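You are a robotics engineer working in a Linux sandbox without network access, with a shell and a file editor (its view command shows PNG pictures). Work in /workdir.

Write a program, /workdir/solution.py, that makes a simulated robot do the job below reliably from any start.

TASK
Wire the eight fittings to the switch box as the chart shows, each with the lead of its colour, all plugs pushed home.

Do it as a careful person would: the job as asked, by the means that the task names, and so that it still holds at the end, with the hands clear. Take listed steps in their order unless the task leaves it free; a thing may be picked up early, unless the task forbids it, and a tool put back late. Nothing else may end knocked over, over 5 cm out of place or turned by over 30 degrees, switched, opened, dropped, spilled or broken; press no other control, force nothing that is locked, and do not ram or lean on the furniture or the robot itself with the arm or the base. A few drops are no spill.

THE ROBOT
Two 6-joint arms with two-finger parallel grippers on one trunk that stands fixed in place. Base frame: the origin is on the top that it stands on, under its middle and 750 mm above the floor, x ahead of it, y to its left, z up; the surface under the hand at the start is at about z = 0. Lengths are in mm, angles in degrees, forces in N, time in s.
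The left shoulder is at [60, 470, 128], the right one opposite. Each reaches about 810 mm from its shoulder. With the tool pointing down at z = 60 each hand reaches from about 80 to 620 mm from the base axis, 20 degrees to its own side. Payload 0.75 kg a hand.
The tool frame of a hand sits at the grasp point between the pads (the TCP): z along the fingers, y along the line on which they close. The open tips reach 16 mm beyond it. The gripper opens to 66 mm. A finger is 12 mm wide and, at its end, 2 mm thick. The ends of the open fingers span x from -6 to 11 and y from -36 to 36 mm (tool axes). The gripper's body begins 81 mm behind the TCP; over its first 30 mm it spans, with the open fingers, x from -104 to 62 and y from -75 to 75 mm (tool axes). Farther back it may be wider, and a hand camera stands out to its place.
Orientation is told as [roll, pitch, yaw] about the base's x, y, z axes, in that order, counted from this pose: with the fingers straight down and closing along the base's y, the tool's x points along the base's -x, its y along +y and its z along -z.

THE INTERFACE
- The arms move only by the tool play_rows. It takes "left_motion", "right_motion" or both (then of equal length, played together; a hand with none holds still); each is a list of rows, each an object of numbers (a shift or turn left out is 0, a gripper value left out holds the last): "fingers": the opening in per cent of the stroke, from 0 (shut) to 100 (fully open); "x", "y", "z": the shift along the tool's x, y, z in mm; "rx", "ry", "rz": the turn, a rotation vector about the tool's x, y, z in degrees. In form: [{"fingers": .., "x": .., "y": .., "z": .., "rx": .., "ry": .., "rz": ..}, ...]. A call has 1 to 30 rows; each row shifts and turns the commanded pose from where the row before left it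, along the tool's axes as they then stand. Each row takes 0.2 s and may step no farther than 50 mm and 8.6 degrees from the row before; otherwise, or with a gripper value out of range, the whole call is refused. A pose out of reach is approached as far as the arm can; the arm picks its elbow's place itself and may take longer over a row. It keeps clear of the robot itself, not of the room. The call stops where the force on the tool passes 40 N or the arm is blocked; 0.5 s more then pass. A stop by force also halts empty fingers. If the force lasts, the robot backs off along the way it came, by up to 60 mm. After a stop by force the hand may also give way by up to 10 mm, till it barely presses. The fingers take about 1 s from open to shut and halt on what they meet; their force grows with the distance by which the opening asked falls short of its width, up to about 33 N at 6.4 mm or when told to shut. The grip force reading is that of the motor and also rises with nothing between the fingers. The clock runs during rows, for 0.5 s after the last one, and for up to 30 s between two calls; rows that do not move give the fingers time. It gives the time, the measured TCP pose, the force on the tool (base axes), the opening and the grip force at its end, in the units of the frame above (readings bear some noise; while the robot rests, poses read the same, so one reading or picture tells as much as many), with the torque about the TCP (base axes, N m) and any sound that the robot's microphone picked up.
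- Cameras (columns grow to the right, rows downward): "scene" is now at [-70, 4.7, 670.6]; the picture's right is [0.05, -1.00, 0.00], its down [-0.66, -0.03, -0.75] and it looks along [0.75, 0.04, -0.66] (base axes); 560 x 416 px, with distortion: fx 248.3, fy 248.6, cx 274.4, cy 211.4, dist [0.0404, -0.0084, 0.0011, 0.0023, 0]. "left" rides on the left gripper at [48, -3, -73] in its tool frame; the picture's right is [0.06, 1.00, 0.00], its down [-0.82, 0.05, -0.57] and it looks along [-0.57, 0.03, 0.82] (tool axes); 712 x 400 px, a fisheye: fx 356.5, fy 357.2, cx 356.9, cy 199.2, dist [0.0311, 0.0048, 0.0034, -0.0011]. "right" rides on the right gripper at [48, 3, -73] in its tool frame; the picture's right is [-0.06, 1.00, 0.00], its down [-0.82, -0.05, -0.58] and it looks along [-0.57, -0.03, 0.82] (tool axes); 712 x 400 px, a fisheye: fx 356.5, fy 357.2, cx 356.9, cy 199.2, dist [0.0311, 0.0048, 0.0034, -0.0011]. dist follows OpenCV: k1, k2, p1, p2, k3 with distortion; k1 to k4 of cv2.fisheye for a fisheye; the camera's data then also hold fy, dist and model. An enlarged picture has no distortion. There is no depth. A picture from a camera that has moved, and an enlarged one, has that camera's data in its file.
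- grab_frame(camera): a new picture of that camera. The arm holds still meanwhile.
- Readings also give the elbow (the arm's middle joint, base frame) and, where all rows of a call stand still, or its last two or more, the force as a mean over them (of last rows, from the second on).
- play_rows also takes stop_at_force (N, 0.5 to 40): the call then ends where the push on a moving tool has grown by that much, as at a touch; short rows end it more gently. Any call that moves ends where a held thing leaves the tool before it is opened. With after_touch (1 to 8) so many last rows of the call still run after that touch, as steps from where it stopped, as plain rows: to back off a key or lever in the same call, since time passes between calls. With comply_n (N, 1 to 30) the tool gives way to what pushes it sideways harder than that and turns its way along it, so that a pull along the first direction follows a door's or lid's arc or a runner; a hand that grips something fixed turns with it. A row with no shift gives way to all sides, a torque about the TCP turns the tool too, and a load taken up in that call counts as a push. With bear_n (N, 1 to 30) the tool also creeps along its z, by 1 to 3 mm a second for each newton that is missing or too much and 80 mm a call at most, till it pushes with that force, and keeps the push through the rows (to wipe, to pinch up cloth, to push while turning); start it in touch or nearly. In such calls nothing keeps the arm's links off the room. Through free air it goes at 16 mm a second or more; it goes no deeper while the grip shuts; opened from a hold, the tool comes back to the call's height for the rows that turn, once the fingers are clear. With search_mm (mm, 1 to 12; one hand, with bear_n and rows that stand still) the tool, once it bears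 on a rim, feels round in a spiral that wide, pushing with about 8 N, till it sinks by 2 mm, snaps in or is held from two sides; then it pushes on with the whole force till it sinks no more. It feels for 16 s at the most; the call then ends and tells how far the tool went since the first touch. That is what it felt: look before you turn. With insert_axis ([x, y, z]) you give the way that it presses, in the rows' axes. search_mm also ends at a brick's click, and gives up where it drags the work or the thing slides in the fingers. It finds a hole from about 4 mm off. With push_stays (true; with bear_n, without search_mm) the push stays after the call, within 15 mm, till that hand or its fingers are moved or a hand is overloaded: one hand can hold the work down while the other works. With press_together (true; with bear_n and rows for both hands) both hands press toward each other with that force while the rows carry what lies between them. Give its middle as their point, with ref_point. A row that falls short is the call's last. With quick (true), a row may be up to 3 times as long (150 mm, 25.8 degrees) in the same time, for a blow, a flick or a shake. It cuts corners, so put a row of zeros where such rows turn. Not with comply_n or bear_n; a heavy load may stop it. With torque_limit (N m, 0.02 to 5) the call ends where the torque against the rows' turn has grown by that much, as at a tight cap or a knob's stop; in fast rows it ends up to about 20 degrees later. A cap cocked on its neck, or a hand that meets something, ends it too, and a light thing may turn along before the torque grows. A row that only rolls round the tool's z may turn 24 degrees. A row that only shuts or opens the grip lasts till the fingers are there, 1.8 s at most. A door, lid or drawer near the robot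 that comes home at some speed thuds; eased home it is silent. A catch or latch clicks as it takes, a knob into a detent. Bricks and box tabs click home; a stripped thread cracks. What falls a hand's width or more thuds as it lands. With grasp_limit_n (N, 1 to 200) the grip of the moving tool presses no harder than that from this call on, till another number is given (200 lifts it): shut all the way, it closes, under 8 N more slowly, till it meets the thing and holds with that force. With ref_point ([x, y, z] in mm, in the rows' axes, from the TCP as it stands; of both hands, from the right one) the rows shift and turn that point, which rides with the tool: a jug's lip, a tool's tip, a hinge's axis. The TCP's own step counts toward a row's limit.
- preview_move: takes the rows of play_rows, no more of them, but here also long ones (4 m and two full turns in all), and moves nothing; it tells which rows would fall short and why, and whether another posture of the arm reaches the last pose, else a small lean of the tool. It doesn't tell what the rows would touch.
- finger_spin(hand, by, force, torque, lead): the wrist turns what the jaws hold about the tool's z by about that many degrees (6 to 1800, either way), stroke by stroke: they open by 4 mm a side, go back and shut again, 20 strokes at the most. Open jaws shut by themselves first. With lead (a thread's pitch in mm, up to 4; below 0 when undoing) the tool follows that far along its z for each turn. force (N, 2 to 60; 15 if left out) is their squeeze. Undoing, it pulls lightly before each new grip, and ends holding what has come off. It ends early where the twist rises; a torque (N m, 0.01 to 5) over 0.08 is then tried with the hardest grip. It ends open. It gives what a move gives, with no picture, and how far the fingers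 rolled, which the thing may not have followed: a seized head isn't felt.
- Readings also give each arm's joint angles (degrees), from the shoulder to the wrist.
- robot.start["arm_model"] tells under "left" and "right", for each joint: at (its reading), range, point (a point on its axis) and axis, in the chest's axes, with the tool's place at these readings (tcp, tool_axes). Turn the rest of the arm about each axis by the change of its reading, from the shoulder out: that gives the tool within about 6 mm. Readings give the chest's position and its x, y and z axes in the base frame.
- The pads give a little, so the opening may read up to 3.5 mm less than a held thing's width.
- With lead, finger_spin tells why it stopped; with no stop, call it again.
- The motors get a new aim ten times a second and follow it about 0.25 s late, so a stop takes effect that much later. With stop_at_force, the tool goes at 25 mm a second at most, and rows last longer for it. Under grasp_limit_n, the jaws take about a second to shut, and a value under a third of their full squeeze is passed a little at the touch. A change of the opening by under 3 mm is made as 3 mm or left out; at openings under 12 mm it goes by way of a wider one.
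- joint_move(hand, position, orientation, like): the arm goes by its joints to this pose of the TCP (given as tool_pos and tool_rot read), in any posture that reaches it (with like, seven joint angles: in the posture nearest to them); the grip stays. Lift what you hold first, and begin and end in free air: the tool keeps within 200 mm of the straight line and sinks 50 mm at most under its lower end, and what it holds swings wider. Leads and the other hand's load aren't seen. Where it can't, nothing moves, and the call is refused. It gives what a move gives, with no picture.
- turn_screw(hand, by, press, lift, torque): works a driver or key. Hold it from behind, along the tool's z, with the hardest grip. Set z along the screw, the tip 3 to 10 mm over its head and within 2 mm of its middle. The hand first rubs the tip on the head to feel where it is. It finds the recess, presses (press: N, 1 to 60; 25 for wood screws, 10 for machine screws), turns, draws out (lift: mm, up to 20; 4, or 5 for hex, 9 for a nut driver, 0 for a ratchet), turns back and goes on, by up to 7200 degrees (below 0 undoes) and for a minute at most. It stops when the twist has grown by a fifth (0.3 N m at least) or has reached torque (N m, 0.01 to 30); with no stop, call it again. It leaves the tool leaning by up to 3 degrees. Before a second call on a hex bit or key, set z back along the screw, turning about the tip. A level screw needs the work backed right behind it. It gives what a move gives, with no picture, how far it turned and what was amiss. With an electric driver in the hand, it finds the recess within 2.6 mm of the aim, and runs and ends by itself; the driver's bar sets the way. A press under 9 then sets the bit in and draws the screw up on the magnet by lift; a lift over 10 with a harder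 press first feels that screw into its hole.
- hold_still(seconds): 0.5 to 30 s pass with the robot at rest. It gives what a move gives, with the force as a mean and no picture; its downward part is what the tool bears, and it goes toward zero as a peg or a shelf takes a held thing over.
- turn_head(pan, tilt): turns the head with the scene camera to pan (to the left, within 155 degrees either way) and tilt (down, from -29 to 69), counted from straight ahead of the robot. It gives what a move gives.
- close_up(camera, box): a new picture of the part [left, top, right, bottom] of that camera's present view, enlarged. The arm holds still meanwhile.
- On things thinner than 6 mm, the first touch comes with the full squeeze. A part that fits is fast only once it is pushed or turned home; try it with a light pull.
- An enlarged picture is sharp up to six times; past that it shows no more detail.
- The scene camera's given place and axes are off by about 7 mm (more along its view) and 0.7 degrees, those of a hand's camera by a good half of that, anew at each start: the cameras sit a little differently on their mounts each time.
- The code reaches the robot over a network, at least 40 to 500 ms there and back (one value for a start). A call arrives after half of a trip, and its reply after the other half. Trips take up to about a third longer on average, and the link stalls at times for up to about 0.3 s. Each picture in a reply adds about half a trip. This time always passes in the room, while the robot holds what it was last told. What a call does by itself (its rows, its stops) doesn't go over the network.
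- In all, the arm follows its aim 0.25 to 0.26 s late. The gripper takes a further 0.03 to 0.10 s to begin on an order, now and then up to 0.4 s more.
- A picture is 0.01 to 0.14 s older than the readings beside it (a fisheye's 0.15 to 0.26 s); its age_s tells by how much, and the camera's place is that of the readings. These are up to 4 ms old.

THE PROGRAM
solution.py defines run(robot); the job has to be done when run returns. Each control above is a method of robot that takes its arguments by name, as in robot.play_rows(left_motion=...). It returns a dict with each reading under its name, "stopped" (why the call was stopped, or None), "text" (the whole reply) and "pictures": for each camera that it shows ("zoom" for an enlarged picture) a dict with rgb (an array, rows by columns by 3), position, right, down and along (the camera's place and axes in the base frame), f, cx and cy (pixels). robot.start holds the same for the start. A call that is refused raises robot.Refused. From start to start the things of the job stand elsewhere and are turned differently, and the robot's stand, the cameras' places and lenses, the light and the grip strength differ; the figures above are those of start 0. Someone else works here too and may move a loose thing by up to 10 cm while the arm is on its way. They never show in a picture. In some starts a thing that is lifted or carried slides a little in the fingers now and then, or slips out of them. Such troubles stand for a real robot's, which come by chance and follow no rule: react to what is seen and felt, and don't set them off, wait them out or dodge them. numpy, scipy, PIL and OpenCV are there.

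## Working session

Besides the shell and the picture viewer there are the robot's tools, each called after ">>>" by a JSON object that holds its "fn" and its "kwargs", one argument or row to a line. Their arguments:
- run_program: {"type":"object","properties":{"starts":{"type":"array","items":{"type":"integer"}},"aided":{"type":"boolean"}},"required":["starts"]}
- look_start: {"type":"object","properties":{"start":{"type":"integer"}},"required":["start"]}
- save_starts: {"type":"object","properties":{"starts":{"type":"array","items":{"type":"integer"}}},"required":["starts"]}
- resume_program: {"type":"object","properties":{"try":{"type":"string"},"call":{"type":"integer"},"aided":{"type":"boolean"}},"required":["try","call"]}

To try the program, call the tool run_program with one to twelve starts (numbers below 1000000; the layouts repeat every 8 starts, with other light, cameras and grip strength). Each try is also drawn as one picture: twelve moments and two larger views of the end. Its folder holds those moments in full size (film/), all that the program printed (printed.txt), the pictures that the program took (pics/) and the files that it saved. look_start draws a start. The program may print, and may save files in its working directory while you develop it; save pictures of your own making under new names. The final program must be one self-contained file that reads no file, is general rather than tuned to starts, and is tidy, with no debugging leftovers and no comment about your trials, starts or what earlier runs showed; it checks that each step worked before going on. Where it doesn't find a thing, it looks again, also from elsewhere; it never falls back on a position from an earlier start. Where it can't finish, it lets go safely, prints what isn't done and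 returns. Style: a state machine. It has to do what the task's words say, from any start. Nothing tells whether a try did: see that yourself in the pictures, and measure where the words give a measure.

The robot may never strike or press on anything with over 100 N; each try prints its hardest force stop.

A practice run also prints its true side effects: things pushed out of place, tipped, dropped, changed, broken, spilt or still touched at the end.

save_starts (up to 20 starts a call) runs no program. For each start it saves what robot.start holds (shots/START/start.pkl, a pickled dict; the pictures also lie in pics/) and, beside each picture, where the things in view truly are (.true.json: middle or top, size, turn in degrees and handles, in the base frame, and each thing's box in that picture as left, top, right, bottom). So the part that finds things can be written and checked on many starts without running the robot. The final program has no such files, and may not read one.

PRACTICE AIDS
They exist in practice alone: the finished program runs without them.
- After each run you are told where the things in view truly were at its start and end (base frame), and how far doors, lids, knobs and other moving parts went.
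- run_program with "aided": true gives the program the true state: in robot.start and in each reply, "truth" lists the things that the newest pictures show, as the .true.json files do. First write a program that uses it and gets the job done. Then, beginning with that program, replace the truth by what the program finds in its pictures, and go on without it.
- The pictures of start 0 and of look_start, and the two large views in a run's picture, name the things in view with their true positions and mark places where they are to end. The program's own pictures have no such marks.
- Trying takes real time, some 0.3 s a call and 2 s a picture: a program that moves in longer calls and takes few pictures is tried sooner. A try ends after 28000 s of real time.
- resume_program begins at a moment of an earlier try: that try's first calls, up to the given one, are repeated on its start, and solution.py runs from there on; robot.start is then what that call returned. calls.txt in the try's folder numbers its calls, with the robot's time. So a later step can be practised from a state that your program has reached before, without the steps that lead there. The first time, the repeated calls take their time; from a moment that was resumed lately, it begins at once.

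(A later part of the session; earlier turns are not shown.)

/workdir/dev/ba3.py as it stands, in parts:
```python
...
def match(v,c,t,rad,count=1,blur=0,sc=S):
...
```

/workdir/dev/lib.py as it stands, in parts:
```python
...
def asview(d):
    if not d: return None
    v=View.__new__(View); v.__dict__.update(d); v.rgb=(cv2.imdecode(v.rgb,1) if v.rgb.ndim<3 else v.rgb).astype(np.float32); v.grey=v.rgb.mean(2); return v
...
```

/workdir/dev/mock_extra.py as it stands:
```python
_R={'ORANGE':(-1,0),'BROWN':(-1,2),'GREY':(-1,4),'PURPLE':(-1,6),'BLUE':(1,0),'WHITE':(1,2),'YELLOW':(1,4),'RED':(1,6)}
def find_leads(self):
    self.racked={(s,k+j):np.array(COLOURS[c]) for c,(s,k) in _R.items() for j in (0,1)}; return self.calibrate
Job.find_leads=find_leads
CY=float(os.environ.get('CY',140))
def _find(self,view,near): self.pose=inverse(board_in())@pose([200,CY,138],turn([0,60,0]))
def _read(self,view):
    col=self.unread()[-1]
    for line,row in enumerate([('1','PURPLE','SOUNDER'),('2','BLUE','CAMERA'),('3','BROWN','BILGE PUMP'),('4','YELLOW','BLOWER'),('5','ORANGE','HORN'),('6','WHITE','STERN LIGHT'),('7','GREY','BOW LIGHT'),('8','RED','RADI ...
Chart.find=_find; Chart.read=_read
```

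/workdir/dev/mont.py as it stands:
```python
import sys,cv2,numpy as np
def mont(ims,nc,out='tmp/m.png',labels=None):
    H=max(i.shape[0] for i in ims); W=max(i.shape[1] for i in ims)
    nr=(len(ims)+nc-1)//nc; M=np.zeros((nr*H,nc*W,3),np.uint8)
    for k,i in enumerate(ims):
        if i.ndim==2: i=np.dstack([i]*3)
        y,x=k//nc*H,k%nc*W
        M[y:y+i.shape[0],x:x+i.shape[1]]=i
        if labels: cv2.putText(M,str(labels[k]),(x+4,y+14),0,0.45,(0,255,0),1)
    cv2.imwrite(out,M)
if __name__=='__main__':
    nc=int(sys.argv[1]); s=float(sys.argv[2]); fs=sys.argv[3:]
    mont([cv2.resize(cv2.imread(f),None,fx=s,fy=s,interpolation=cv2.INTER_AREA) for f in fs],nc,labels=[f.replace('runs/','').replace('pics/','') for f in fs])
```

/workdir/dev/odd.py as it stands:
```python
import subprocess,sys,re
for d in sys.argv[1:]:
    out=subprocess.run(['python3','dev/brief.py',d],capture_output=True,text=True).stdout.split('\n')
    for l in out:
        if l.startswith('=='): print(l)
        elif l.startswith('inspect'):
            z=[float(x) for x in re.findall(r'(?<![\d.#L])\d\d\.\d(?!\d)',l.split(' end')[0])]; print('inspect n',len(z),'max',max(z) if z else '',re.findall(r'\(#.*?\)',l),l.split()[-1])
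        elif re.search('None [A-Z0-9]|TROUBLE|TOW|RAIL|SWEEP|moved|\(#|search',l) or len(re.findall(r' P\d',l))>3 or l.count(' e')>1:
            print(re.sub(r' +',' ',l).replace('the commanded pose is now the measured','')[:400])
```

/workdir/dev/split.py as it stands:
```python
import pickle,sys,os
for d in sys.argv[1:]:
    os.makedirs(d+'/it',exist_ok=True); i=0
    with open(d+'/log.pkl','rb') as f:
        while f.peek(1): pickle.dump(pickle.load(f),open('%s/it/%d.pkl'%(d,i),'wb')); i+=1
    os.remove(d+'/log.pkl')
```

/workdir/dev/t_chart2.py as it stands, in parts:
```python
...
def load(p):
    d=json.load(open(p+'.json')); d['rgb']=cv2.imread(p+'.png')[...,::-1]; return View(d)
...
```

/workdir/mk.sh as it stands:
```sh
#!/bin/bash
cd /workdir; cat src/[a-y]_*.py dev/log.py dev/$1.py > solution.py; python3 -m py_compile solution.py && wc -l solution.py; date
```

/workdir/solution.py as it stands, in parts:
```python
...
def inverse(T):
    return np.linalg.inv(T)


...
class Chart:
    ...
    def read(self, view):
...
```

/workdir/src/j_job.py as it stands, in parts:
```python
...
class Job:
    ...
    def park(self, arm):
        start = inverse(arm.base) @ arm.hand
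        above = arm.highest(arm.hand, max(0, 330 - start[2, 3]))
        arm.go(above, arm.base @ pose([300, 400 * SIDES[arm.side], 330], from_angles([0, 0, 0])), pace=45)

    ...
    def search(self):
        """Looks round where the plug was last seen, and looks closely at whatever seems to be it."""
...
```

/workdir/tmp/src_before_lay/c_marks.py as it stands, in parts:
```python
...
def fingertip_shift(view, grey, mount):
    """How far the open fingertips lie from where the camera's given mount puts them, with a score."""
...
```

View /workdir/tmp/m.png

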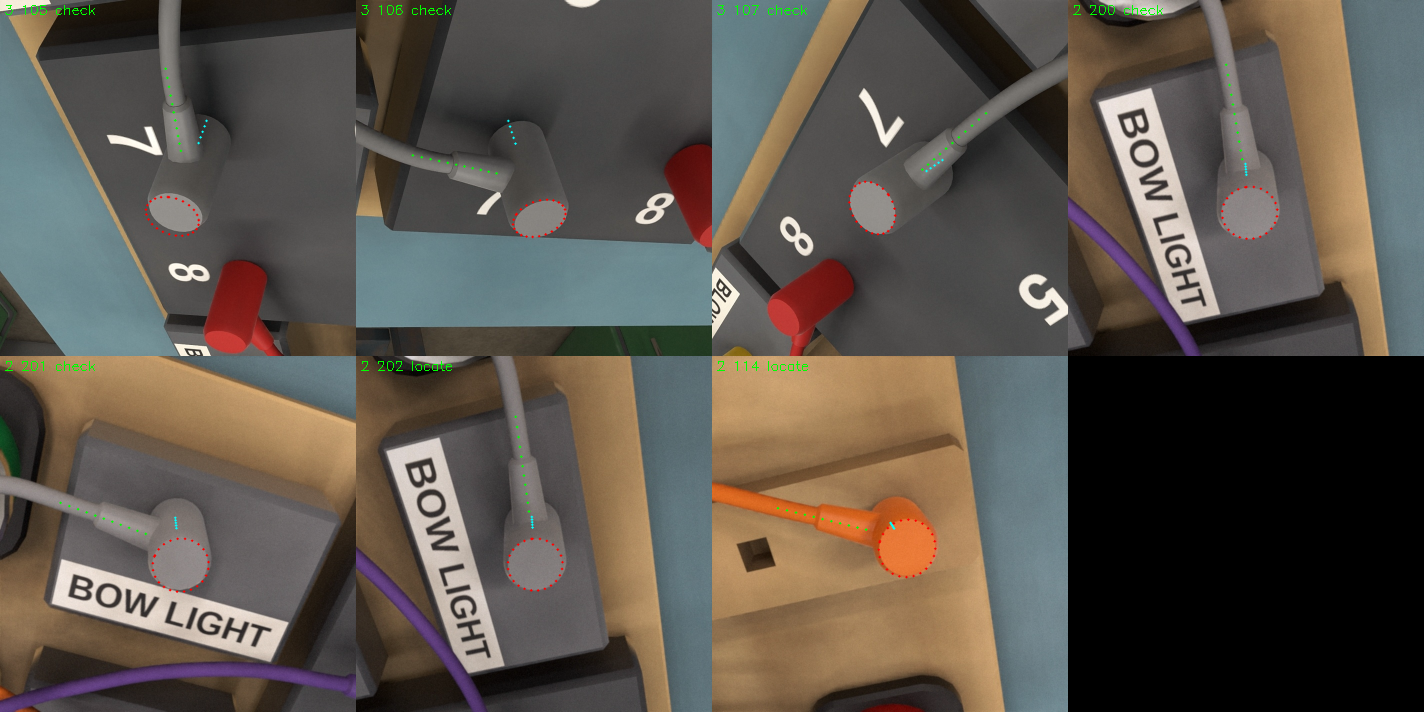

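```bash
cd /workdir; ./mk.sh x6; python3 dev/mock.py 4; CY=49 python3 dev/mock.py 0; python3 dev/brief.py tmp | cut -c1-150; CY=132 python3 dev/mock.py 2; cp solution.py dev/sol_026.py
```

```text
1735 solution.py
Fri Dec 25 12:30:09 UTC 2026
start 4
  time 642.2 low {'find_board': 24, 'enter': 43, 'seat': 43, 'release': 43}
start 0
  time 707.4 low {}
== tmp
64.2 WHITE (1, 2)  STERN LIGHT L #13 1.00 z24 l0 b90 c0.0 t0 e110 k1.1 P0 z41.5 P0 z36.5 z36.5
95.6 WHITE (1, 3)  6 L #20 1.00 z24 l0 b165 c0.4 t-10 e111 k0.9 P0 z41.5 P0 z36.5 z36.5
132.2 YELLOW (1, 5)  BLOWER L #28 1.00 z24 l0 b90 c2.5 t-25 e86/66 k0.8 P0 z41.5 P0 z36.5 z36.5
163.0 YELLOW (1, 4)  4 L #35 1.00 z24 l0 b15 c1.1 t0 e78 k0.9 P0 z41.5 P0 z36.5 z36.5
203.8 BLUE (1, 1)  CAMERA L #43 1.00 z24 l0 b90 c0.0 t0 e62 k0.8 P0 z41.5 P0 z36.5 z36.5
235.0 BLUE (1, 0)  2 L #50 1.00 z24 l0 b15 c0.8 t0 e86 k1.0 P0 z41.5 P0 z36.5 z36.5
271.8 RED (1, 6)  RADIO L #58 1.00 z24 l0 b90 c0.0 t0 e110 k1.0 P0 z41.5 P0 z36.5 z36.5
302.8 RED (1, 7)  8 L #65 1.00 z24 l0 b165 c2.0 t-25 e107 k0.8 P0 z41.5 P0 z36.5 z36.5
344.2 BROWN (-1, 3)  BILGE PUMP R #73 1.00 z24 l0 b-90 c13.2 t-45 e-130/-66 k0.7 P0 z41.5 P0 z36.5 z36.5
378.2 BROWN (-1, 2)  3 R #80 1.00 z24 l0 b-15 c4.7 t-40 e-80 k0.7 P0 z41.5 P0 z36.5 z36.5
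415.2 GREY (-1, 4)  BOW LIGHT R #88 1.00 z24 l0 b-90 c0.3 t-10 e-94 k0.8 P0 z41.5 P0 z36.5 z36.5
449.8 GREY BOW LIGHT  7 L #95 1.00 z36 l0 b-94 c5.1 t-35 P0 e-94 k0.7 P0 z41.5 P0 z36.5 z36.5
489.6 GREY (-1, 5)  BOW LIGHT R #102 1.00 z24 l0 b-15 c5.2 t-15 e-58/-90 k0.8 P0 z41.5 P0 z36.5 z36.5
530.2 ORANGE (-1, 1)  HORN R #110 1.00 z24 l0 b-90 c1.0 t-20 e-118 k0.8 P0 z41.5 P0 z36.5 z36.5
560.6 ORANGE (-1, 0)  5 R #117 1.00 z24 l0 b-15 c6.2 t-45 e-113 k0.7 P0 z41.5 P0 z36.5 z36.5
598.4 PURPLE (-1, 6)  SOUNDER R #125 1.00 z24 l0 b-90 c4.5 t-35 e-82/-66 k0.8 P0 z41.5 P0 z36.5 z36.5
629.6 PURPLE (-1, 7)  1 R #132 1.00 z24 l0 b-165 c2.9 t-30 e-91 k0.8 P0 z41.5 P0 z36.5 z36.5
inspect 36.5 36.5 36.5 36.5 36.5 36.5 36.5 36.5 36.5 36.5 36.5 36.5 36.5 36.5 36.5 36.5 end 702.8
start 2
  time 639.6 low {'finish': 40}
```

```bash
cd /workdir; sed -i 's/above = arm.highest(arm.hand, max(0, 330 - start\[2, 3\]))/above = arm.highest(arm.hand, max(0, 220 - arm.hand[2, 3]))/' src/j_job.py; python3 - <<'EOF'
p='/workdir/src/j_job.py'; s=open(p).read()
s=s.replace("        start = inverse(arm.base) @ arm.hand\n","")
open(p,'w').write(s)
EOF
sed -n '/def park/,/def use/p' src/j_job.py; ./mk.sh x6;  CY=132 python3 dev/mock.py 2 10; CY=49 python3 dev/mock.py 0; CY=-69 python3 dev/mock.py 1; cp solution.py dev/sol_026.py
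```

```text
    def park(self, arm):
        above = arm.highest(arm.hand, max(0, 220 - arm.hand[2, 3]))
        arm.go(above, arm.base @ pose([300, 400 * SIDES[arm.side], 330], from_angles([0, 0, 0])), pace=45)

    def use(self, arm):
1734 solution.py
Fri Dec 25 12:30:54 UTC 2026
start 2
  time 638.0 low {}
start 10
  time 638.2 low {}
start 0
  time 706.6 low {}
start 1
  time 653.8 low {}
```

>>> {"fn": "run_program", "kwargs": {
  "starts": [56,96,97,98,99,100,101,102,103,104,106,112]
}}

```text
start 56: the program ran to its end; ended at 1092 s after 792 calls; force stops 0; side effects: none; picture: runs/026_start56/film.png
truly, at the start (base frame, mm): grey lead middle [551.0, -233.0, 21.0]; grey plug middle [567.0, -143.0, 31.0], turned -89.0 degrees; grey plug middle [532.0, -144.0, 31.0], turned -89.0 degrees; orange lead middle [412.0, -235.0, 21.0]; orange plug middle [427.0, -146.0, 31.0], turned -89.0 degrees; orange plug middle [392.0, -146.0, 31.0], turned -89.0 degrees; purple lead middle [621.0, -232.0, 21.0]; purple plug middle [637.0, -142.0, 31.0], turned -89.0 degrees; purple plug middle [602.0, -143.0, 31.0], turned -89.0 degrees; brown lead middle [481.0, -234.0, 21.0]; brown plug middle [497.0, -144.0, 31.0], turned -89.0 degrees; brown plug middle [462.0, -145.0, 31.0], turned -89.0 degrees; white lead middle [470.0, 428.0, 21.0]; white plug middle [489.0, 339.0, 31.0], turned 91.0 degrees; white plug middle [454.0, 338.0, 31.0], turned 91.0 degrees; red lead middle [610.0, 430.0, 21.0]
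truly, at the end (base frame, mm): grey lead middle [489.0, -21.0, 45.0]; grey plug middle [399.0, -11.0, 44.0], turned -92.0 degrees; grey plug middle [601.0, 66.0, 44.0], turned -87.0 degrees; orange lead middle [512.0, -37.0, 43.0]; orange plug middle [465.0, -8.0, 44.0], turned -128.0 degrees; orange plug middle [539.0, 66.0, 44.0], turned -113.0 degrees; purple lead middle [457.0, -42.0, 48.0]; purple plug middle [421.0, 64.0, 44.0], turned -88.0 degrees; purple plug middle [538.0, -9.0, 44.0], turned -96.0 degrees; brown lead middle [514.0, -49.0, 40.0]; brown plug middle [606.0, -7.0, 44.0], turned -118.0 degrees; brown plug middle [482.0, 65.0, 44.0], turned -84.0 degrees; white lead middle [459.0, 243.0, 41.0]; white plug middle [537.0, 130.0, 43.0], turned 116.0 degrees; white plug middle [394.0, 201.0, 43.0], turned 111.0 degrees; red lead middle [532.0, 246.0, 47.0]

start 96: the program ran to its end; ended at 1434 s after 870 calls; force stops 0; side effects: none; picture: runs/026_start96/film.png
truly, at the start (base frame, mm): grey lead middle [551.0, -233.0, 21.0]; grey plug middle [567.0, -143.0, 31.0], turned -89.0 degrees; grey plug middle [532.0, -144.0, 31.0], turned -89.0 degrees; orange lead middle [412.0, -235.0, 21.0]; orange plug middle [427.0, -146.0, 31.0], turned -89.0 degrees; orange plug middle [392.0, -146.0, 31.0], turned -89.0 degrees; purple lead middle [621.0, -232.0, 21.0]; purple plug middle [637.0, -142.0, 31.0], turned -89.0 degrees; purple plug middle [602.0, -143.0, 31.0], turned -89.0 degrees; brown lead middle [481.0, -234.0, 21.0]; brown plug middle [497.0, -144.0, 31.0], turned -89.0 degrees; brown plug middle [462.0, -145.0, 31.0], turned -89.0 degrees; white lead middle [470.0, 428.0, 21.0]; white plug middle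 [489.0, 339.0, 31.0], turned 91.0 degrees; white plug middle [454.0, 338.0, 31.0], turned 91.0 degrees; red lead middle [610.0, 430.0, 21.0]
truly, at the end (base frame, mm): grey lead middle [489.0, -22.0, 43.0]; grey plug middle [399.0, -11.0, 43.0], turned -93.0 degrees; grey plug middle [601.0, 67.0, 44.0], turned -90.0 degrees; orange lead middle [518.0, -37.0, 42.0]; orange plug middle [466.0, -9.0, 44.0], turned -116.0 degrees; orange plug middle [538.0, 66.0, 43.0], turned -113.0 degrees; purple lead middle [463.0, -40.0, 51.0]; purple plug middle [422.0, 63.0, 43.0], turned -88.0 degrees; purple plug middle [540.0, -10.0, 44.0], turned -83.0 degrees; brown lead middle [509.0, -47.0, 40.0]; brown plug middle [605.0, -6.0, 43.0], turned -130.0 degrees; brown plug middle [482.0, 65.0, 43.0], turned -82.0 degrees; white lead middle [460.0, 243.0, 40.0]; white plug middle [537.0, 130.0, 43.0], turned 116.0 degrees; white plug middle [394.0, 202.0, 43.0], turned 108.0 degrees; red lead middle [532.0, 246.0, 47.0]

start 97: the program ran to its end; ended at 947 s after 673 calls; force stops 0; side effects: none; picture: runs/026_start97/film.png
truly, at the start (base frame, mm): grey lead middle [495.0, -306.0, 21.0]; grey plug middle [512.0, -217.0, 31.0], turned -90.0 degrees; grey plug middle [478.0, -217.0, 31.0], turned -90.0 degrees; orange lead middle [355.0, -306.0, 21.0]; orange plug middle [372.0, -217.0, 31.0], turned -90.0 degrees; orange plug middle [338.0, -217.0, 31.0], turned -90.0 degrees; purple lead middle [565.0, -306.0, 21.0]; purple plug middle [582.0, -217.0, 31.0], turned -90.0 degrees; purple plug middle [548.0, -217.0, 31.0], turned -90.0 degrees; brown lead middle [425.0, -306.0, 21.0]; brown plug middle [442.0, -217.0, 31.0], turned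 -90.0 degrees; brown plug middle [408.0, -217.0, 31.0], turned -90.0 degrees; white lead middle [425.0, 356.0, 21.0]; white plug middle [443.0, 267.0, 31.0], turned 90.0 degrees; white plug middle [407.0, 267.0, 31.0], turned 90.0 degrees; red lead middle [565.0, 356.0, 21.0]
truly, at the end (base frame, mm): grey lead middle [455.0, -117.0, 43.0]; grey plug middle [549.0, -8.0, 43.0], turned -96.0 degrees; grey plug middle [347.0, -81.0, 43.0], turned -94.0 degrees; orange lead middle [465.0, -110.0, 43.0]; orange plug middle [414.0, -81.0, 43.0], turned -117.0 degrees; orange plug middle [487.0, -7.0, 43.0], turned -113.0 degrees; purple lead middle [417.0, -113.0, 50.0]; purple plug middle [370.0, -8.0, 43.0], turned -88.0 degrees; purple plug middle [489.0, -81.0, 43.0], turned -70.0 degrees; brown lead middle [483.0, -123.0, 46.0]; brown plug middle [558.0, -81.0, 44.0], turned -81.0 degrees; brown plug middle [431.0, -7.0, 43.0], turned -80.0 degrees; white lead middle [412.0, 171.0, 41.0]; white plug middle [488.0, 57.0, 43.0], turned 112.0 degrees; white plug middle [345.0, 131.0, 44.0], turned 110.0 degrees; red lead middle [484.0, 173.0, 47.0]

start 98: the program ran to its end; ended at 1109 s after 705 calls; force stops 0; side effects: none; picture: runs/026_start98/film.png
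truly, at the start (base frame, mm): grey lead middle [516.0, -280.0, 21.0]; grey plug middle [529.0, -190.0, 31.0], turned -87.0 degrees; grey plug middle [494.0, -192.0, 31.0], turned -87.0 degrees; orange lead middle [376.0, -286.0, 21.0]; orange plug middle [389.0, -196.0, 31.0], turned -87.0 degrees; orange plug middle [354.0, -198.0, 31.0], turned -87.0 degrees; purple lead middle [586.0, -277.0, 21.0]; purple plug middle [599.0, -187.0, 31.0], turned -87.0 degrees; purple plug middle [564.0, -188.0, 31.0], turned -87.0 degrees; brown lead middle [446.0, -283.0, 21.0]; brown plug middle [459.0, -193.0, 31.0], turned -87.0 degrees; brown plug middle [424.0, -195.0, 31.0], turned -87.0 degrees; white lead middle [415.0, 378.0, 21.0]; white plug middle [437.0, 289.0, 31.0], turned 93.0 degrees; white plug middle [402.0, 288.0, 31.0], turned 93.0 degrees; red lead middle [555.0, 385.0, 21.0]
truly, at the end (base frame, mm): grey lead middle [467.0, -93.0, 43.0]; grey plug middle [556.0, 21.0, 43.0], turned -93.0 degrees; grey plug middle [357.0, -63.0, 43.0], turned -91.0 degrees; orange lead middle [475.0, -86.0, 43.0]; orange plug middle [424.0, -59.0, 44.0], turned -116.0 degrees; orange plug middle [494.0, 18.0, 43.0], turned -111.0 degrees; purple lead middle [426.0, -91.0, 49.0]; purple plug middle [377.0, 12.0, 43.0], turned -86.0 degrees; purple plug middle [499.0, -56.0, 44.0], turned -71.0 degrees; brown lead middle [491.0, -99.0, 45.0]; brown plug middle [567.0, -52.0, 44.0], turned -90.0 degrees; brown plug middle [438.0, 15.0, 43.0], turned -78.0 degrees; white lead middle [410.0, 193.0, 41.0]; white plug middle [491.0, 82.0, 44.0], turned 114.0 degrees; white plug middle [345.0, 149.0, 43.0], turned 113.0 degrees; red lead middle [485.0, 198.0, 45.0]

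start 99: the program ran to its end; ended at 1147 s after 697 calls; force stops 0; side effects: none; picture: runs/026_start99/film.png
truly, at the start (base frame, mm): grey lead middle [503.0, -299.0, 21.0]; grey plug middle [519.0, -209.0, 31.0], turned -89.0 degrees; grey plug middle [484.0, -210.0, 31.0], turned -89.0 degrees; orange lead middle [363.0, -301.0, 21.0]; orange plug middle [379.0, -212.0, 31.0], turned -89.0 degrees; orange plug middle [344.0, -212.0, 31.0], turned -89.0 degrees; purple lead middle [573.0, -298.0, 21.0]; purple plug middle [589.0, -208.0, 31.0], turned -89.0 degrees; purple plug middle [554.0, -209.0, 31.0], turned -89.0 degrees; brown lead middle [433.0, -300.0, 21.0]; brown plug middle [449.0, -211.0, 31.0], turned -89.0 degrees; brown plug middle [414.0, -211.0, 31.0], turned -89.0 degrees; white lead middle [421.0, 362.0, 21.0]; white plug middle [440.0, 272.0, 31.0], turned 91.0 degrees; white plug middle [405.0, 272.0, 31.0], turned 91.0 degrees; red lead middle [561.0, 364.0, 21.0]
truly, at the end (base frame, mm): grey lead middle [460.0, -110.0, 43.0]; grey plug middle [552.0, 1.0, 44.0], turned -95.0 degrees; grey plug middle [350.0, -77.0, 44.0], turned -93.0 degrees; orange lead middle [468.0, -103.0, 43.0]; orange plug middle [418.0, -75.0, 43.0], turned -116.0 degrees; orange plug middle [490.0, 0.0, 44.0], turned -113.0 degrees; purple lead middle [415.0, -106.0, 48.0]; purple plug middle [373.0, -2.0, 44.0], turned -87.0 degrees; purple plug middle [492.0, -75.0, 43.0], turned -82.0 degrees; brown lead middle [482.0, -116.0, 45.0]; brown plug middle [561.0, -72.0, 44.0], turned -91.0 degrees; brown plug middle [433.0, -1.0, 44.0], turned -81.0 degrees; white lead middle [412.0, 177.0, 41.0]; white plug middle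 [489.0, 64.0, 43.0], turned 113.0 degrees; white plug middle [345.0, 136.0, 43.0], turned 109.0 degrees; red lead middle [483.0, 180.0, 47.0]

start 100: the program ran to its end; ended at 1113 s after 745 calls; force stops 0; side effects: none; picture: runs/026_start100/film.png
truly, at the start (base frame, mm): grey lead middle [495.0, -306.0, 21.0]; grey plug middle [512.0, -217.0, 31.0], turned -90.0 degrees; grey plug middle [478.0, -217.0, 31.0], turned -90.0 degrees; orange lead middle [355.0, -306.0, 21.0]; orange plug middle [372.0, -217.0, 31.0], turned -90.0 degrees; orange plug middle [338.0, -217.0, 31.0], turned -90.0 degrees; purple lead middle [565.0, -306.0, 21.0]; purple plug middle [582.0, -217.0, 31.0], turned -90.0 degrees; purple plug middle [548.0, -217.0, 31.0], turned -90.0 degrees; brown lead middle [425.0, -306.0, 21.0]; brown plug middle [442.0, -217.0, 31.0], turned -90.0 degrees; brown plug middle [408.0, -217.0, 31.0], turned -90.0 degrees; white lead middle [425.0, 356.0, 21.0]; white plug middle [443.0, 267.0, 31.0], turned 90.0 degrees; white plug middle [407.0, 267.0, 31.0], turned 90.0 degrees; red lead middle [565.0, 356.0, 21.0]
truly, at the end (base frame, mm): grey lead middle [455.0, -117.0, 44.0]; grey plug middle [549.0, -7.0, 44.0], turned -97.0 degrees; grey plug middle [347.0, -81.0, 44.0], turned -94.0 degrees; orange lead middle [463.0, -111.0, 43.0]; orange plug middle [414.0, -81.0, 43.0], turned -118.0 degrees; orange plug middle [488.0, -7.0, 43.0], turned -113.0 degrees; purple lead middle [416.0, -112.0, 50.0]; purple plug middle [370.0, -7.0, 43.0], turned -88.0 degrees; purple plug middle [489.0, -81.0, 44.0], turned -70.0 degrees; brown lead middle [480.0, -123.0, 46.0]; brown plug middle [558.0, -80.0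, 44.0], turned -83.0 degrees; brown plug middle [430.0, -8.0, 44.0], turned -86.0 degrees; white lead middle [412.0, 172.0, 40.0]; white plug middle [488.0, 57.0, 43.0], turned 113.0 degrees; white plug middle [345.0, 131.0, 43.0], turned 109.0 degrees; red lead middle [488.0, 173.0, 45.0]

start 101: the program ran to its end; ended at 1161 s after 722 calls; force stops 0; side effects: none; picture: runs/026_start101/film.png
truly, at the start (base frame, mm): grey lead middle [495.0, -306.0, 21.0]; grey plug middle [512.0, -217.0, 31.0], turned -90.0 degrees; grey plug middle [478.0, -217.0, 31.0], turned -90.0 degrees; orange lead middle [355.0, -306.0, 21.0]; orange plug middle [372.0, -217.0, 31.0], turned -90.0 degrees; orange plug middle [338.0, -217.0, 31.0], turned -90.0 degrees; purple lead middle [565.0, -306.0, 21.0]; purple plug middle [582.0, -217.0, 31.0], turned -90.0 degrees; purple plug middle [548.0, -217.0, 31.0], turned -90.0 degrees; brown lead middle [425.0, -306.0, 21.0]; brown plug middle [442.0, -217.0, 31.0], turned -90.0 degrees; brown plug middle [408.0, -217.0, 31.0], turned -90.0 degrees; white lead middle [425.0, 356.0, 21.0]; white plug middle [443.0, 267.0, 31.0], turned 90.0 degrees; white plug middle [407.0, 267.0, 31.0], turned 90.0 degrees; red lead middle [565.0, 356.0, 21.0]
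truly, at the end (base frame, mm): grey lead middle [455.0, -117.0, 43.0]; grey plug middle [549.0, -7.0, 43.0], turned -96.0 degrees; grey plug middle [347.0, -81.0, 43.0], turned -93.0 degrees; orange lead middle [465.0, -110.0, 43.0]; orange plug middle [414.0, -81.0, 43.0], turned -118.0 degrees; orange plug middle [487.0, -7.0, 43.0], turned -112.0 degrees; purple lead middle [417.0, -112.0, 50.0]; purple plug middle [370.0, -8.0, 43.0], turned -89.0 degrees; purple plug middle [489.0, -81.0, 43.0], turned -70.0 degrees; brown lead middle [478.0, -123.0, 45.0]; brown plug middle [557.0, -81.0, 44.0], turned -93.0 degrees; brown plug middle [431.0, -7.0, 43.0], turned -80.0 degrees; white lead middle [412.0, 172.0, 40.0]; white plug middle [487.0, 57.0, 43.0], turned 112.0 degrees; white plug middle [345.0, 131.0, 43.0], turned 109.0 degrees; red lead middle [483.0, 173.0, 47.0]

start 102: the program ran to its end; ended at 1123 s after 717 calls; force stops 0; side effects: none; picture: runs/026_start102/film.png
truly, at the start (base frame, mm): grey lead middle [507.0, -321.0, 21.0]; grey plug middle [523.0, -231.0, 31.0], turned -89.0 degrees; grey plug middle [488.0, -232.0, 31.0], turned -89.0 degrees; orange lead middle [367.0, -323.0, 21.0]; orange plug middle [383.0, -233.0, 31.0], turned -89.0 degrees; orange plug middle [348.0, -234.0, 31.0], turned -89.0 degrees; purple lead middle [577.0, -319.0, 21.0]; purple plug middle [593.0, -230.0, 31.0], turned -89.0 degrees; purple plug middle [558.0, -230.0, 31.0], turned -89.0 degrees; brown lead middle [437.0, -321.0, 21.0]; brown plug middle [453.0, -232.0, 31.0], turned -89.0 degrees; brown plug middle [418.0, -233.0, 31.0], turned -89.0 degrees; white lead middle [425.0, 340.0, 21.0]; white plug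 middle [444.0, 251.0, 31.0], turned 91.0 degrees; white plug middle [409.0, 250.0, 31.0], turned 91.0 degrees; red lead middle [566.0, 343.0, 21.0]
truly, at the end (base frame, mm): grey lead middle [464.0, -132.0, 43.0]; grey plug middle [556.0, -21.0, 43.0], turned -95.0 degrees; grey plug middle [355.0, -99.0, 43.0], turned -93.0 degrees; orange lead middle [473.0, -125.0, 44.0]; orange plug middle [422.0, -97.0, 43.0], turned -117.0 degrees; orange plug middle [494.0, -22.0, 43.0], turned -112.0 degrees; purple lead middle [426.0, -129.0, 50.0]; purple plug middle [377.0, -24.0, 43.0], turned -87.0 degrees; purple plug middle [497.0, -96.0, 43.0], turned -69.0 degrees; brown lead middle [490.0, -138.0, 46.0]; brown plug middle [566.0, -94.0, 44.0], turned -80.0 degrees; brown plug middle [438.0, -23.0, 43.0], turned -80.0 degrees; white lead middle [415.0, 155.0, 41.0]; white plug middle [493.0, 42.0, 43.0], turned 116.0 degrees; white plug middle [349.0, 113.0, 44.0], turned 110.0 degrees; red lead middle [487.0, 158.0, 47.0]
carry: the right hand was stopped on its way

start 103: the program ran to its end; ended at 1083 s after 664 calls; force stops 0; side effects: none; picture: runs/026_start103/film.png
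truly, at the start (base frame, mm): grey lead middle [508.0, -281.0, 21.0]; grey plug middle [523.0, -191.0, 31.0], turned -89.0 degrees; grey plug middle [488.0, -192.0, 31.0], turned -89.0 degrees; orange lead middle [368.0, -283.0, 21.0]; orange plug middle [383.0, -194.0, 31.0], turned -89.0 degrees; orange plug middle [348.0, -195.0, 31.0], turned -89.0 degrees; purple lead middle [578.0, -280.0, 21.0]; purple plug middle [593.0, -190.0, 31.0], turned -89.0 degrees; purple plug middle [558.0, -191.0, 31.0], turned -89.0 degrees; brown lead middle [438.0, -282.0, 21.0]; brown plug middle [453.0, -193.0, 31.0], turned -89.0 degrees; brown plug middle [418.0, -193.0, 31.0], turned -89.0 degrees; white lead middle [425.0, 380.0, 21.0]; white plug middle [445.0, 290.0, 31.0], turned 91.0 degrees; white plug middle [410.0, 290.0, 31.0], turned 91.0 degrees; red lead middle [566.0, 382.0, 21.0]
truly, at the end (base frame, mm): grey lead middle [463.0, -93.0, 43.0]; grey plug middle [556.0, 18.0, 44.0], turned -98.0 degrees; grey plug middle [355.0, -59.0, 44.0], turned -93.0 degrees; orange lead middle [473.0, -86.0, 43.0]; orange plug middle [422.0, -57.0, 43.0], turned -116.0 degrees; orange plug middle [494.0, 18.0, 43.0], turned -112.0 degrees; purple lead middle [425.0, -89.0, 49.0]; purple plug middle [377.0, 15.0, 43.0], turned -87.0 degrees; purple plug middle [498.0, -56.0, 43.0], turned -70.0 degrees; brown lead middle [493.0, -98.0, 46.0]; brown plug middle [566.0, -54.0, 44.0], turned -79.0 degrees; brown plug middle [438.0, 16.0, 43.0], turned -79.0 degrees; white lead middle [416.0, 195.0, 40.0]; white plug middle [493.0, 82.0, 43.0], turned 113.0 degrees; white plug middle [349.0, 153.0, 43.0], turned 110.0 degrees; red lead middle [490.0, 198.0, 44.0]

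start 104: the program ran to its end; ended at 1402 s after 832 calls; force stops 0; side effects: none; picture: runs/026_start104/film.png
truly, at the start (base frame, mm): grey lead middle [551.0, -233.0, 21.0]; grey plug middle [567.0, -143.0, 31.0], turned -89.0 degrees; grey plug middle [532.0, -144.0, 31.0], turned -89.0 degrees; orange lead middle [412.0, -235.0, 21.0]; orange plug middle [427.0, -146.0, 31.0], turned -89.0 degrees; orange plug middle [392.0, -146.0, 31.0], turned -89.0 degrees; purple lead middle [621.0, -232.0, 21.0]; purple plug middle [637.0, -142.0, 31.0], turned -89.0 degrees; purple plug middle [602.0, -143.0, 31.0], turned -89.0 degrees; brown lead middle [481.0, -234.0, 21.0]; brown plug middle [497.0, -144.0, 31.0], turned -89.0 degrees; brown plug middle [462.0, -145.0, 31.0], turned -89.0 degrees; white lead middle [470.0, 428.0, 21.0]; white plug middle [489.0, 339.0, 31.0], turned 91.0 degrees; white plug middle [454.0, 338.0, 31.0], turned 91.0 degrees; red lead middle [610.0, 430.0, 21.0]
truly, at the end (base frame, mm): grey lead middle [489.0, -21.0, 45.0]; grey plug middle [399.0, -10.0, 44.0], turned -93.0 degrees; grey plug middle [602.0, 67.0, 43.0], turned -85.0 degrees; orange lead middle [518.0, -36.0, 43.0]; orange plug middle [467.0, -9.0, 44.0], turned -116.0 degrees; orange plug middle [539.0, 66.0, 43.0], turned -112.0 degrees; purple lead middle [457.0, -40.0, 48.0]; purple plug middle [422.0, 64.0, 44.0], turned -87.0 degrees; purple plug middle [539.0, -8.0, 43.0], turned -95.0 degrees; brown lead middle [513.0, -49.0, 40.0]; brown plug middle [606.0, -6.0, 44.0], turned -119.0 degrees; brown plug middle [482.0, 65.0, 43.0], turned -83.0 degrees; white lead middle [459.0, 243.0, 41.0]; white plug middle [537.0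, 130.0, 43.0], turned 116.0 degrees; white plug middle [394.0, 202.0, 43.0], turned 111.0 degrees; red lead middle [533.0, 246.0, 47.0]
calibrate: the right camera does not find its bearings
carry: the right hand was stopped on its way

start 106: the program ran to its end; ended at 973 s after 697 calls; force stops 0; side effects: none; picture: runs/026_start106/film.png
truly, at the start (base frame, mm): grey lead middle [516.0, -280.0, 21.0]; grey plug middle [529.0, -190.0, 31.0], turned -87.0 degrees; grey plug middle [494.0, -192.0, 31.0], turned -87.0 degrees; orange lead middle [376.0, -286.0, 21.0]; orange plug middle [389.0, -196.0, 31.0], turned -87.0 degrees; orange plug middle [354.0, -198.0, 31.0], turned -87.0 degrees; purple lead middle [586.0, -277.0, 21.0]; purple plug middle [599.0, -187.0, 31.0], turned -87.0 degrees; purple plug middle [564.0, -188.0, 31.0], turned -87.0 degrees; brown lead middle [446.0, -283.0, 21.0]; brown plug middle [459.0, -193.0, 31.0], turned -87.0 degrees; brown plug middle [424.0, -195.0, 31.0], turned -87.0 degrees; white lead middle [415.0, 378.0, 21.0]; white plug middle [437.0, 289.0, 31.0], turned 93.0 degrees; white plug middle [402.0, 288.0, 31.0], turned 93.0 degrees; red lead middle [555.0, 385.0, 21.0]
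truly, at the end (base frame, mm): grey lead middle [467.0, -93.0, 43.0]; grey plug middle [556.0, 21.0, 43.0], turned -92.0 degrees; grey plug middle [357.0, -62.0, 44.0], turned -92.0 degrees; orange lead middle [476.0, -85.0, 43.0]; orange plug middle [424.0, -59.0, 44.0], turned -116.0 degrees; orange plug middle [494.0, 18.0, 43.0], turned -110.0 degrees; purple lead middle [427.0, -91.0, 50.0]; purple plug middle [377.0, 12.0, 43.0], turned -86.0 degrees; purple plug middle [499.0, -56.0, 44.0], turned -70.0 degrees; brown lead middle [488.0, -99.0, 45.0]; brown plug middle [567.0, -52.0, 44.0], turned -94.0 degrees; brown plug middle [438.0, 15.0, 43.0], turned -79.0 degrees; white lead middle [410.0, 193.0, 40.0]; white plug middle [491.0, 82.0, 44.0], turned 115.0 degrees; white plug middle [345.0, 150.0, 43.0], turned 112.0 degrees; red lead middle [486.0, 198.0, 45.0]

start 112: the program ran to its end; ended at 1207 s after 832 calls; force stops 0; side effects: none; picture: runs/026_start112/film.png
truly, at the start (base frame, mm): grey lead middle [551.0, -233.0, 21.0]; grey plug middle [567.0, -143.0, 31.0], turned -89.0 degrees; grey plug middle [532.0, -144.0, 31.0], turned -89.0 degrees; orange lead middle [412.0, -235.0, 21.0]; orange plug middle [427.0, -146.0, 31.0], turned -89.0 degrees; orange plug middle [392.0, -146.0, 31.0], turned -89.0 degrees; purple lead middle [621.0, -232.0, 21.0]; purple plug middle [637.0, -142.0, 31.0], turned -89.0 degrees; purple plug middle [602.0, -143.0, 31.0], turned -89.0 degrees; brown lead middle [481.0, -234.0, 21.0]; brown plug middle [497.0, -144.0, 31.0], turned -89.0 degrees; brown plug middle [462.0, -145.0, 31.0], turned -89.0 degrees; white lead middle [470.0, 428.0, 21.0]; white plug middle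 [489.0, 339.0, 31.0], turned 91.0 degrees; white plug middle [454.0, 338.0, 31.0], turned 91.0 degrees; red lead middle [610.0, 430.0, 21.0]
truly, at the end (base frame, mm): grey lead middle [490.0, -23.0, 45.0]; grey plug middle [399.0, -11.0, 44.0], turned -94.0 degrees; grey plug middle [602.0, 66.0, 44.0], turned -82.0 degrees; orange lead middle [473.0, -36.0, 56.0]; orange plug middle [467.0, -9.0, 43.0], turned -116.0 degrees; orange plug middle [538.0, 66.0, 44.0], turned -114.0 degrees; purple lead middle [469.0, -45.0, 66.0]; purple plug middle [421.0, 63.0, 43.0], turned -89.0 degrees; purple plug middle [539.0, -9.0, 44.0], turned -94.0 degrees; brown lead middle [512.0, -48.0, 42.0]; brown plug middle [606.0, -7.0, 44.0], turned -121.0 degrees; brown plug middle [482.0, 64.0, 44.0], turned -82.0 degrees; white lead middle [459.0, 243.0, 41.0]; white plug middle [537.0, 130.0, 43.0], turned 116.0 degrees; white plug middle [394.0, 201.0, 43.0], turned 111.0 degrees; red lead middle [533.0, 246.0, 47.0]
```

```bash
cd /workdir; python3 dev/split.py runs/026_start* >/dev/null 2>&1; python3 -W ignore dev/odd.py runs/026_start* | cut -c1-330; grep -A14 "^calibrate" runs/026_start104/log.txt | head -40
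```

```text
== runs/026_start100
544.5 BROWN (-1, 3) BILGE PUMP R #79 0.87 z24 l0 b-89 c3.2 t-30 e-82/-66 k0.8 P10 z43.0 P16 P18 P18 z40.9 P-2 e-82/-66 SWEEP k2.7 k0.4 P8 z42.1/l3 P16 * P16 z36.5/l3 z36.4/l4
inspect n 16 max 37.8 [] 1108.0
== runs/026_start101
543.1 BROWN (-1, 3) BILGE PUMP R #77 0.86 z24 l0 b-90 c3.0 t-25 e-94/-66 k0.6 P11 z41.5 P16 P18 * P18 z36.5 z36.2/l3
722.5 GREY (-1, 5) 7 R #100 0.91 z25 l0 b-170 c3.6 t-35 e-94 k0.1 P8 z40.8 * P14 z36.3 z36.3 z37.1 (#108 release 0.70)
834.4 ORANGE (-1, 0) 5 R #116 0.77 z27 l13 b-27 #117 0.67 z27 l13 b-25 c1.3 t-20 e-113 k0.4 P8 z41.7 P13 P16 P21 z40.4/l5 P-2 e-113 SWEEP k1.0 P11 z41.1 * P16 z36.4 z36.8
inspect n 16 max 37.8 ['(#154 0.78)'] 1155.2
== runs/026_start102
220.1 YELLOW (1, 4) 4 L #36 0.97 z27 l17 b16 #37 0.86 z26 l17 b16 c0.7 t-5 (#39 carry moved 1mm 8deg) e78 e78 k0.5 P9 z41.9 * P15 z36.5 z37.2
515.5 BROWN (-1, 3) BILGE PUMP R #77 0.88 z24 l0 b-90 c3.0 t-25 !! 531.9 stopped in row 6 (right hand): the held thing left the tool;  o TROUBLE the right hand was stopped on its way
540.4 BROWN None BILGE PUMP R #81 0.79 z26 l2 b-86 c2.9 t-30 e-82/-66 k0.6 P10 z42.8 P15 P16 * P18 z36.5 z36.2
822.7 ORANGE (-1, 0) 5 R #120 0.90 z26 l1 b-25 c1.1 t-20 e-113 k0.9 P11 z41.1/l3 P18 P20 P21 z40.5/l6 P0 e-113 SWEEP k0.6 P9 z41.0 * P15 z36.4 z36.7
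inspect n 16 max 37.7 [] 1116.7
== runs/026_start103
inspect n 16 max 37.9 [] 1077.3
== runs/026_start104
 TROUBLE the right camera does not find its bearings
801.0 GREY BOW LIGHT 7 L #108 0.93 z37 l1 b-95 c5.1 t-35 P-9 !! 828.5 None ['heard: pop'] P-2 e-94 k0.1 P10 z41.7 (#113 enter 0.67) * P14 z36.8 z37.0
940.3 ORANGE (-1, 1) HORN R #124 0.86 z25 l0 b-91 c1.0 t-20 (#125 lift moved 1mm 8deg) e-118 k0.3 P12 z40.6 * P16 z36.2 z36.5
1119.4 PURPLE (-1, 7) 1 R #147 0.97 z25 l0 b-163 c3.1 t-35 !! 1142.8 stopped in row 8 (right hand): the held thing left the tool;  TROUBLE the right hand was stopped on its way
search 1159.3 PURPLE None 1 R [152]S[] [153]S[([125,-303,36])] #155 0.93 z20 l61 b166 c12.5 t-40 e-14/-87 RAIL(-1, 0) l0 z38.9 k0.4 z24.2
inspect n 16 max 37.9 [] 1395.6
== runs/026_start106
472.5 BROWN (-1, 3) BILGE PUMP R #78 0.89 z24 l0 b-89 c4.4 t-30 e-94/-66 k0.1 P8 z42.2 P18 P19 * P18 z36.7/l4 z36.7/l4
808.5 PURPLE (-1, 6) SOUNDER R #125 0.95 z24 l0 b-90 c1.5 t-20 e-70 k0.6 P8 z41.8/l3 P12 P15 * P16 z36.7/l4 z36.7
inspect n 16 max 37.2 [] 967.5
== runs/026_start112
381.3 RED (1, 6) RADIO L #61 0.93 z24 l0 b90 c0.0 t0 (#62 lift moved 1mm 8deg) e110 k0.3 P10 z41.2 * P18 z36.1 z36.7
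485.0 BROWN (-1, 3) BILGE PUMP R #76 0.91 z25 l0 b-90 c14.7 t-45 (#77 lift moved 4mm 1deg) e-118/-66 k0.3 P13 z41.4/l4 e-118/-66 (#82 enter moved 2mm 9deg) k0.5 P13 z40.7/l4 * P15 z36.4/l4 z36.4/l3
895.4 PURPLE (-1, 6) SOUNDER R #135 0.95 z24 l0 b-90 c4.6 t-35 e-94/-66 k0.8 P10 z41.3 P18 P18 P21 z38.6 P-1 e-94/-66 SWEEP k0.2 P9 z40.9 P16 P18 P20 z38.7 P-1 e-94/-66 SWEEP k1.6 k0.1 P11 z41.0/l3 * P15 z36.5/l3 z36.5
inspect n 16 max 37.7 [] 1201.5
== runs/026_start56
638.5 GREY BOW LIGHT 7 L #99 0.92 z37 l1 b-95 c5.1 t-35 P-9 !! 658.6 None ['heard: pop'] P-1 e-94 (#103 enter 0.67) k1.0 P11 z43.9 e-94 k0.3 P6 z42.4/l3 (#107 enter 0.70) * P14 z36.8/l3 z37.4/l3
767.2 ORANGE (-1, 1) HORN R #120 0.95 z25 l0 b-82 c1.0 t-20 e-118 k0.6 P10 z41.4 P17 P17 P20 z39.5/l5 P1 e-130/-114 SWEEP k0.4 P10 z41.0 P15 * P15 z36.6/l3 z36.6
inspect n 17 max 38.1 [] 1086.6
== runs/026_start96
139.1 WHITE (1, 3) 6 L #21 0.94 z27 l17 b167 #22 0.87 z27 l17 b167 c0.3 t-10 (#24 carry moved 1mm 9deg) e111 e114 k1.4 k0.2 P13 z41.0 * P16 z36.4 z37.2
917.4 ORANGE (-1, 1) HORN R #119 0.92 z25 l0 b-80 c1.0 t-20 e-118 k1.1 P10 z41.4/l4 e-118 k0.2 P10 z41.2 * P16 z36.3 z36.6
991.9 ORANGE (-1, 0) 5 R #129 0.73 z27 l9 b-17 #130 0.89 z26 l8 b-18 c7.4 t-45 e-113 k0.4 P11 z41.1 P17 P21 * P22 z36.4 z36.5
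1065.8 PURPLE (-1, 6) SOUNDER R #138 0.96 z24 l0 b-91 c4.7 t-35 e-94/-66 k2.4 k0.2 P11 z41.2 P16 P18 P19 z38.9 P-2 e-94/-66 SWEEP k0.1 P9 z41.2 P19 P21 P26 z45.5 P-0 e-91/-66 RAIL(-1, 6) l0 z39.7 k0.7 z26.7
1235.8 PURPLE (-1, 6) SOUNDER R #157 0.94 z24 l2 b-95 c4.7 t-35 e-82/-66 k0.3 P7 z42.4 P16 P16 * P17 z37.5/l4 z37.3/l4
inspect n 17 max 38.1 [] 1427.9
== runs/026_start97
inspect n 16 max 37.8 ['(#148 0.79)'] 942.5
== runs/026_start98
513.5 BROWN (-1, 3) BILGE PUMP R #74 0.90 z24 l0 b-90 c4.3 t-30 e-94/-66 k0.3 P10 z41.8 P14 P16 * P16 z36.9 z36.5/l3
686.3 GREY (-1, 5) 7 R #97 0.87 z25 l0 b-168 c5.1 t-40 e-97 k1.0 P9 z41.3/l4 e-94 k1.5 k2.0 k0.7 P7 z41.5/l3 P15 * P15 z36.2 z36.5
inspect n 16 max 37.7 [] 1102.9
== runs/026_start99
inspect n 16 max 37.7 [] 1140.7
calibrate t 5.3
    [0] marks 25 corr [ 13.7   9.1 -10.1   3.1   0.6   3. ]
    [1] marks 19 corr [-0.7 -3.4 -0.5 -0.2 -0.5 -0.1]
    [2] marks 18 corr [-0.9 -2.9 -0.1  0.  -0.2 -0. ]
    [3] marks 23 corr [ 4.4  1.1  0.6 -0.3 -0.3 -0.3]
    [4] marks 7 corr [-0.5  0.6 -0.4  0.   0.   0.2]
  TROUBLE the right camera does not find its bearings
recover t 25.4
find_board t 25.4
find_leads t 31.6
calibrate t 31.6
    [5] marks 26 corr [15.2  9.7 -9.6  3.1  0.4  3.1]
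    [6] marks 19 corr [-1.3 -4.1 -0.8 -0.3 -0.4 -0.1]
    [7] marks 20 corr [-1.4 -2.4 -0.1  0.1 -0.1 -0. ]
    [8] marks 24 corr [ 2.7  1.3  0.5  0.  -0.1 -0.3]
    [9] marks 7 corr [-0.6  0.8 -0.1  0.1 -0.   0.2]
    [10] marks 27 corr [19.6  3.4  2.3 -0.6  0.5  1.3]
    [11] marks 25 corr [ 0.7  0.8 -0.9 -0.4  0.3  0.1]
    [12] marks 18 corr [ 1.   0.1 -0.1  0.1 -0.1  0. ]
    [13] marks 20 corr [ 0.  -0.1 -0.  -0.1  0.  -0. ]
    [14] marks 8 corr [ 0.1 -0.6  0.  -0.1 -0.  -0. ]
read_chart t 69.1
    [15] marks 0 corr [0. 0. 0. 0. 0. 0.]
    [16] marks 12 corr [ 0.8 -0.8 -0.   0.   0.   0. ]
    [17] marks 10 corr [-0.8 -0.7 -0.   0.1 -0.   0.1]
```

```bash
cd /workdir; cat > dev/snaps.py <<'EOF'
import glob,re,numpy as np
rows=[]
for f in sorted(glob.glob('runs/02[3-9]_start*/log.txt')):
    L=open(f).read().split('\n'); st=None; snap=None
    for i,l in enumerate(L):
        m=re.match(r'(\w+) t ([\d.]+)',l)
        if m:
            st=m.group(1); t=m.group(2)
            if st=='enter': snap=None; n=0
        if 'snap' in l: snap=st
        if st=='seat' and l.strip().startswith('press'): n+=1
        m=re.search(r'plug ([\d.]+) \[\s*([-\d.]+)\s+([-\d.]+)\s+([-\d.]+)\].*held',l)
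        if m and st=='seat': rows.append((f[5:-8],t,snap,n,float(m.group(4))))
for s in ('seat','enter',None):
    z=np.array([r[4] for r in rows if r[2]==s]); print(s,len(z),np.percentile(z,[0,1,50,99,100]) if len(z) else '')
print([r for r in rows if r[2]!='seat'])
print([r for r in rows if r[2]=='seat' and r[4]>37.2])
print(np.bincount([r[3] for r in rows if r[2]=='seat']))
EOF
python3 dev/snaps.py; grep -ho "heard: [a-z ,]*" runs/02[3-9]*/log.txt | sort | uniq -c
cat > dev/t_tip.py <<'EOF'
exec(open('/workdir/dev/lib.py').read())
for r in sorted(glob.glob('/workdir/runs/02[56]_start*')):
    out=[]
    for k in (0,5):
        E=[pickle.load(open(f'{r}/it/{i}.pkl','rb')) for i in range(k,k+5)]
        V=[asview(e[3]) for e in E]
        s,sc=fingertip_shift(V[0],np.max([v.grey for v in V],0),E[0][2]); out+=[s,'%.2f'%sc]
    print(r[-12:],*out)
EOF
python3 dev/t_tip.py
```

```text
seat 437 [35.6 35.9 36.4 36.9 37.5]
enter 0 
None 17 [38.5   38.516 39.6   44.892 45.5  ]
[('023_start11', '675.0', None, 3, 41.7), ('023_start17', '535.6', None, 3, 41.7), ('023_start24', '881.3', None, 3, 39.5), ('023_start24', '912.6', None, 3, 39.6), ('023_start24', '980.9', None, 3, 39.9), ('023_start24', '1020.5', None, 3, 39.1), ('024_start5', '3436.7', None, 3, 39.6), ('024_start5', '3776.4', None, 3, 40.5), ('024_start5', '4219.5', None, 3, 38.5), ('026_start100', '577.6', None, 3, 40.9), ('026_start101', '883.9', None, 3, 40.4), ('026_start102', '859.3', None, 3, 40.5), ('026_start112', '932.4', None, 3, 38.6), ('026_start112', '1002.1', None, 3, 38.7), ('026_start56', '799.1', None, 3, 39.5), ('026_start96', '1109.3', None, 3, 38.9), ('026_start96', '1190.0', None, 3, 45.5)]
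[('026_start96', '1276.2', 'seat', 3, 37.5)]
[  0 374  52  11]
     21 heard: pop
    452 heard: snap
/025_start56 [ 2.67  2.36 -4.88] 0.99 [-4.62 -1.08 -2.38] 0.98
/025_start57 [-1.84  1.55 -1.93] 0.99 [-1.26  2.27  6.49] 0.98
/025_start58 [-6.37  0.76  7.31] 0.97 [ 3.85 -4.47 -3.96] 0.99
/025_start59 [ 3.65 -0.27 -7.83] 0.99 [-1.72 -2.83  4.04] 0.98
/025_start60 [-3.77  1.61 -1.66] 0.98 [-4.84 -3.77  6.56] 0.98
/025_start61 [-1.47 -2.22 -3.07] 0.98 [ 2.68  5.3  -1.73] 0.99
/025_start62 [-5.88  1.16  2.56] 0.98 [-3.35  1.13  4.5 ] 0.98
/025_start63 [ 4.31  1.24 -8.22] 0.99 [ 1.85 -0.31 -5.4 ] 0.99
026_start100 [-0.4  -2.17 -0.59] 0.98 [ 1.98 -1.77 -2.35] 0.99
026_start101 [-0.2   3.13 -4.75] 0.99 [ 3.17  2.87 -1.89] 0.99
026_start102 [ 3.82 -1.88 -6.99] 0.99 [-2.56  0.42  5.9 ] 0.98
026_start103 [-1.52  0.19 -0.68] 0.98 [ 0.77 -1.03 -2.08] 0.99
026_start104 [  0.49  -6.55 -12.54] 0.78 [  0.19  -6.49 -12.39] 0.85
026_start106 [ 5.77  1.46 -7.12] 0.99 [-1.94 -0.61  2.47] 0.98
026_start112 [ 5.06 -3.16 -8.67] 0.99 [-5.37 -0.1   1.29] 0.98
/026_start56 [ 2.67  2.35 -4.88] 0.99 [-4.61 -1.05 -2.43] 0.98
/026_start96 [ 5.38 -3.54  1.14] 0.99 [-4.71 -0.13 -8.41] 0.98
/026_start97 [-8.39 -3.75  0.53] 0.97 [-1.72 -3.27 -2.29] 0.99
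/026_start98 [-3.62  2.93 -7.27] 0.98 [ 6.28 -0.22 -2.24] 0.99
/026_start99 [ 2.2   1.5  -2.06] 0.99 [-1.67  0.47  3.02] 0.98
```

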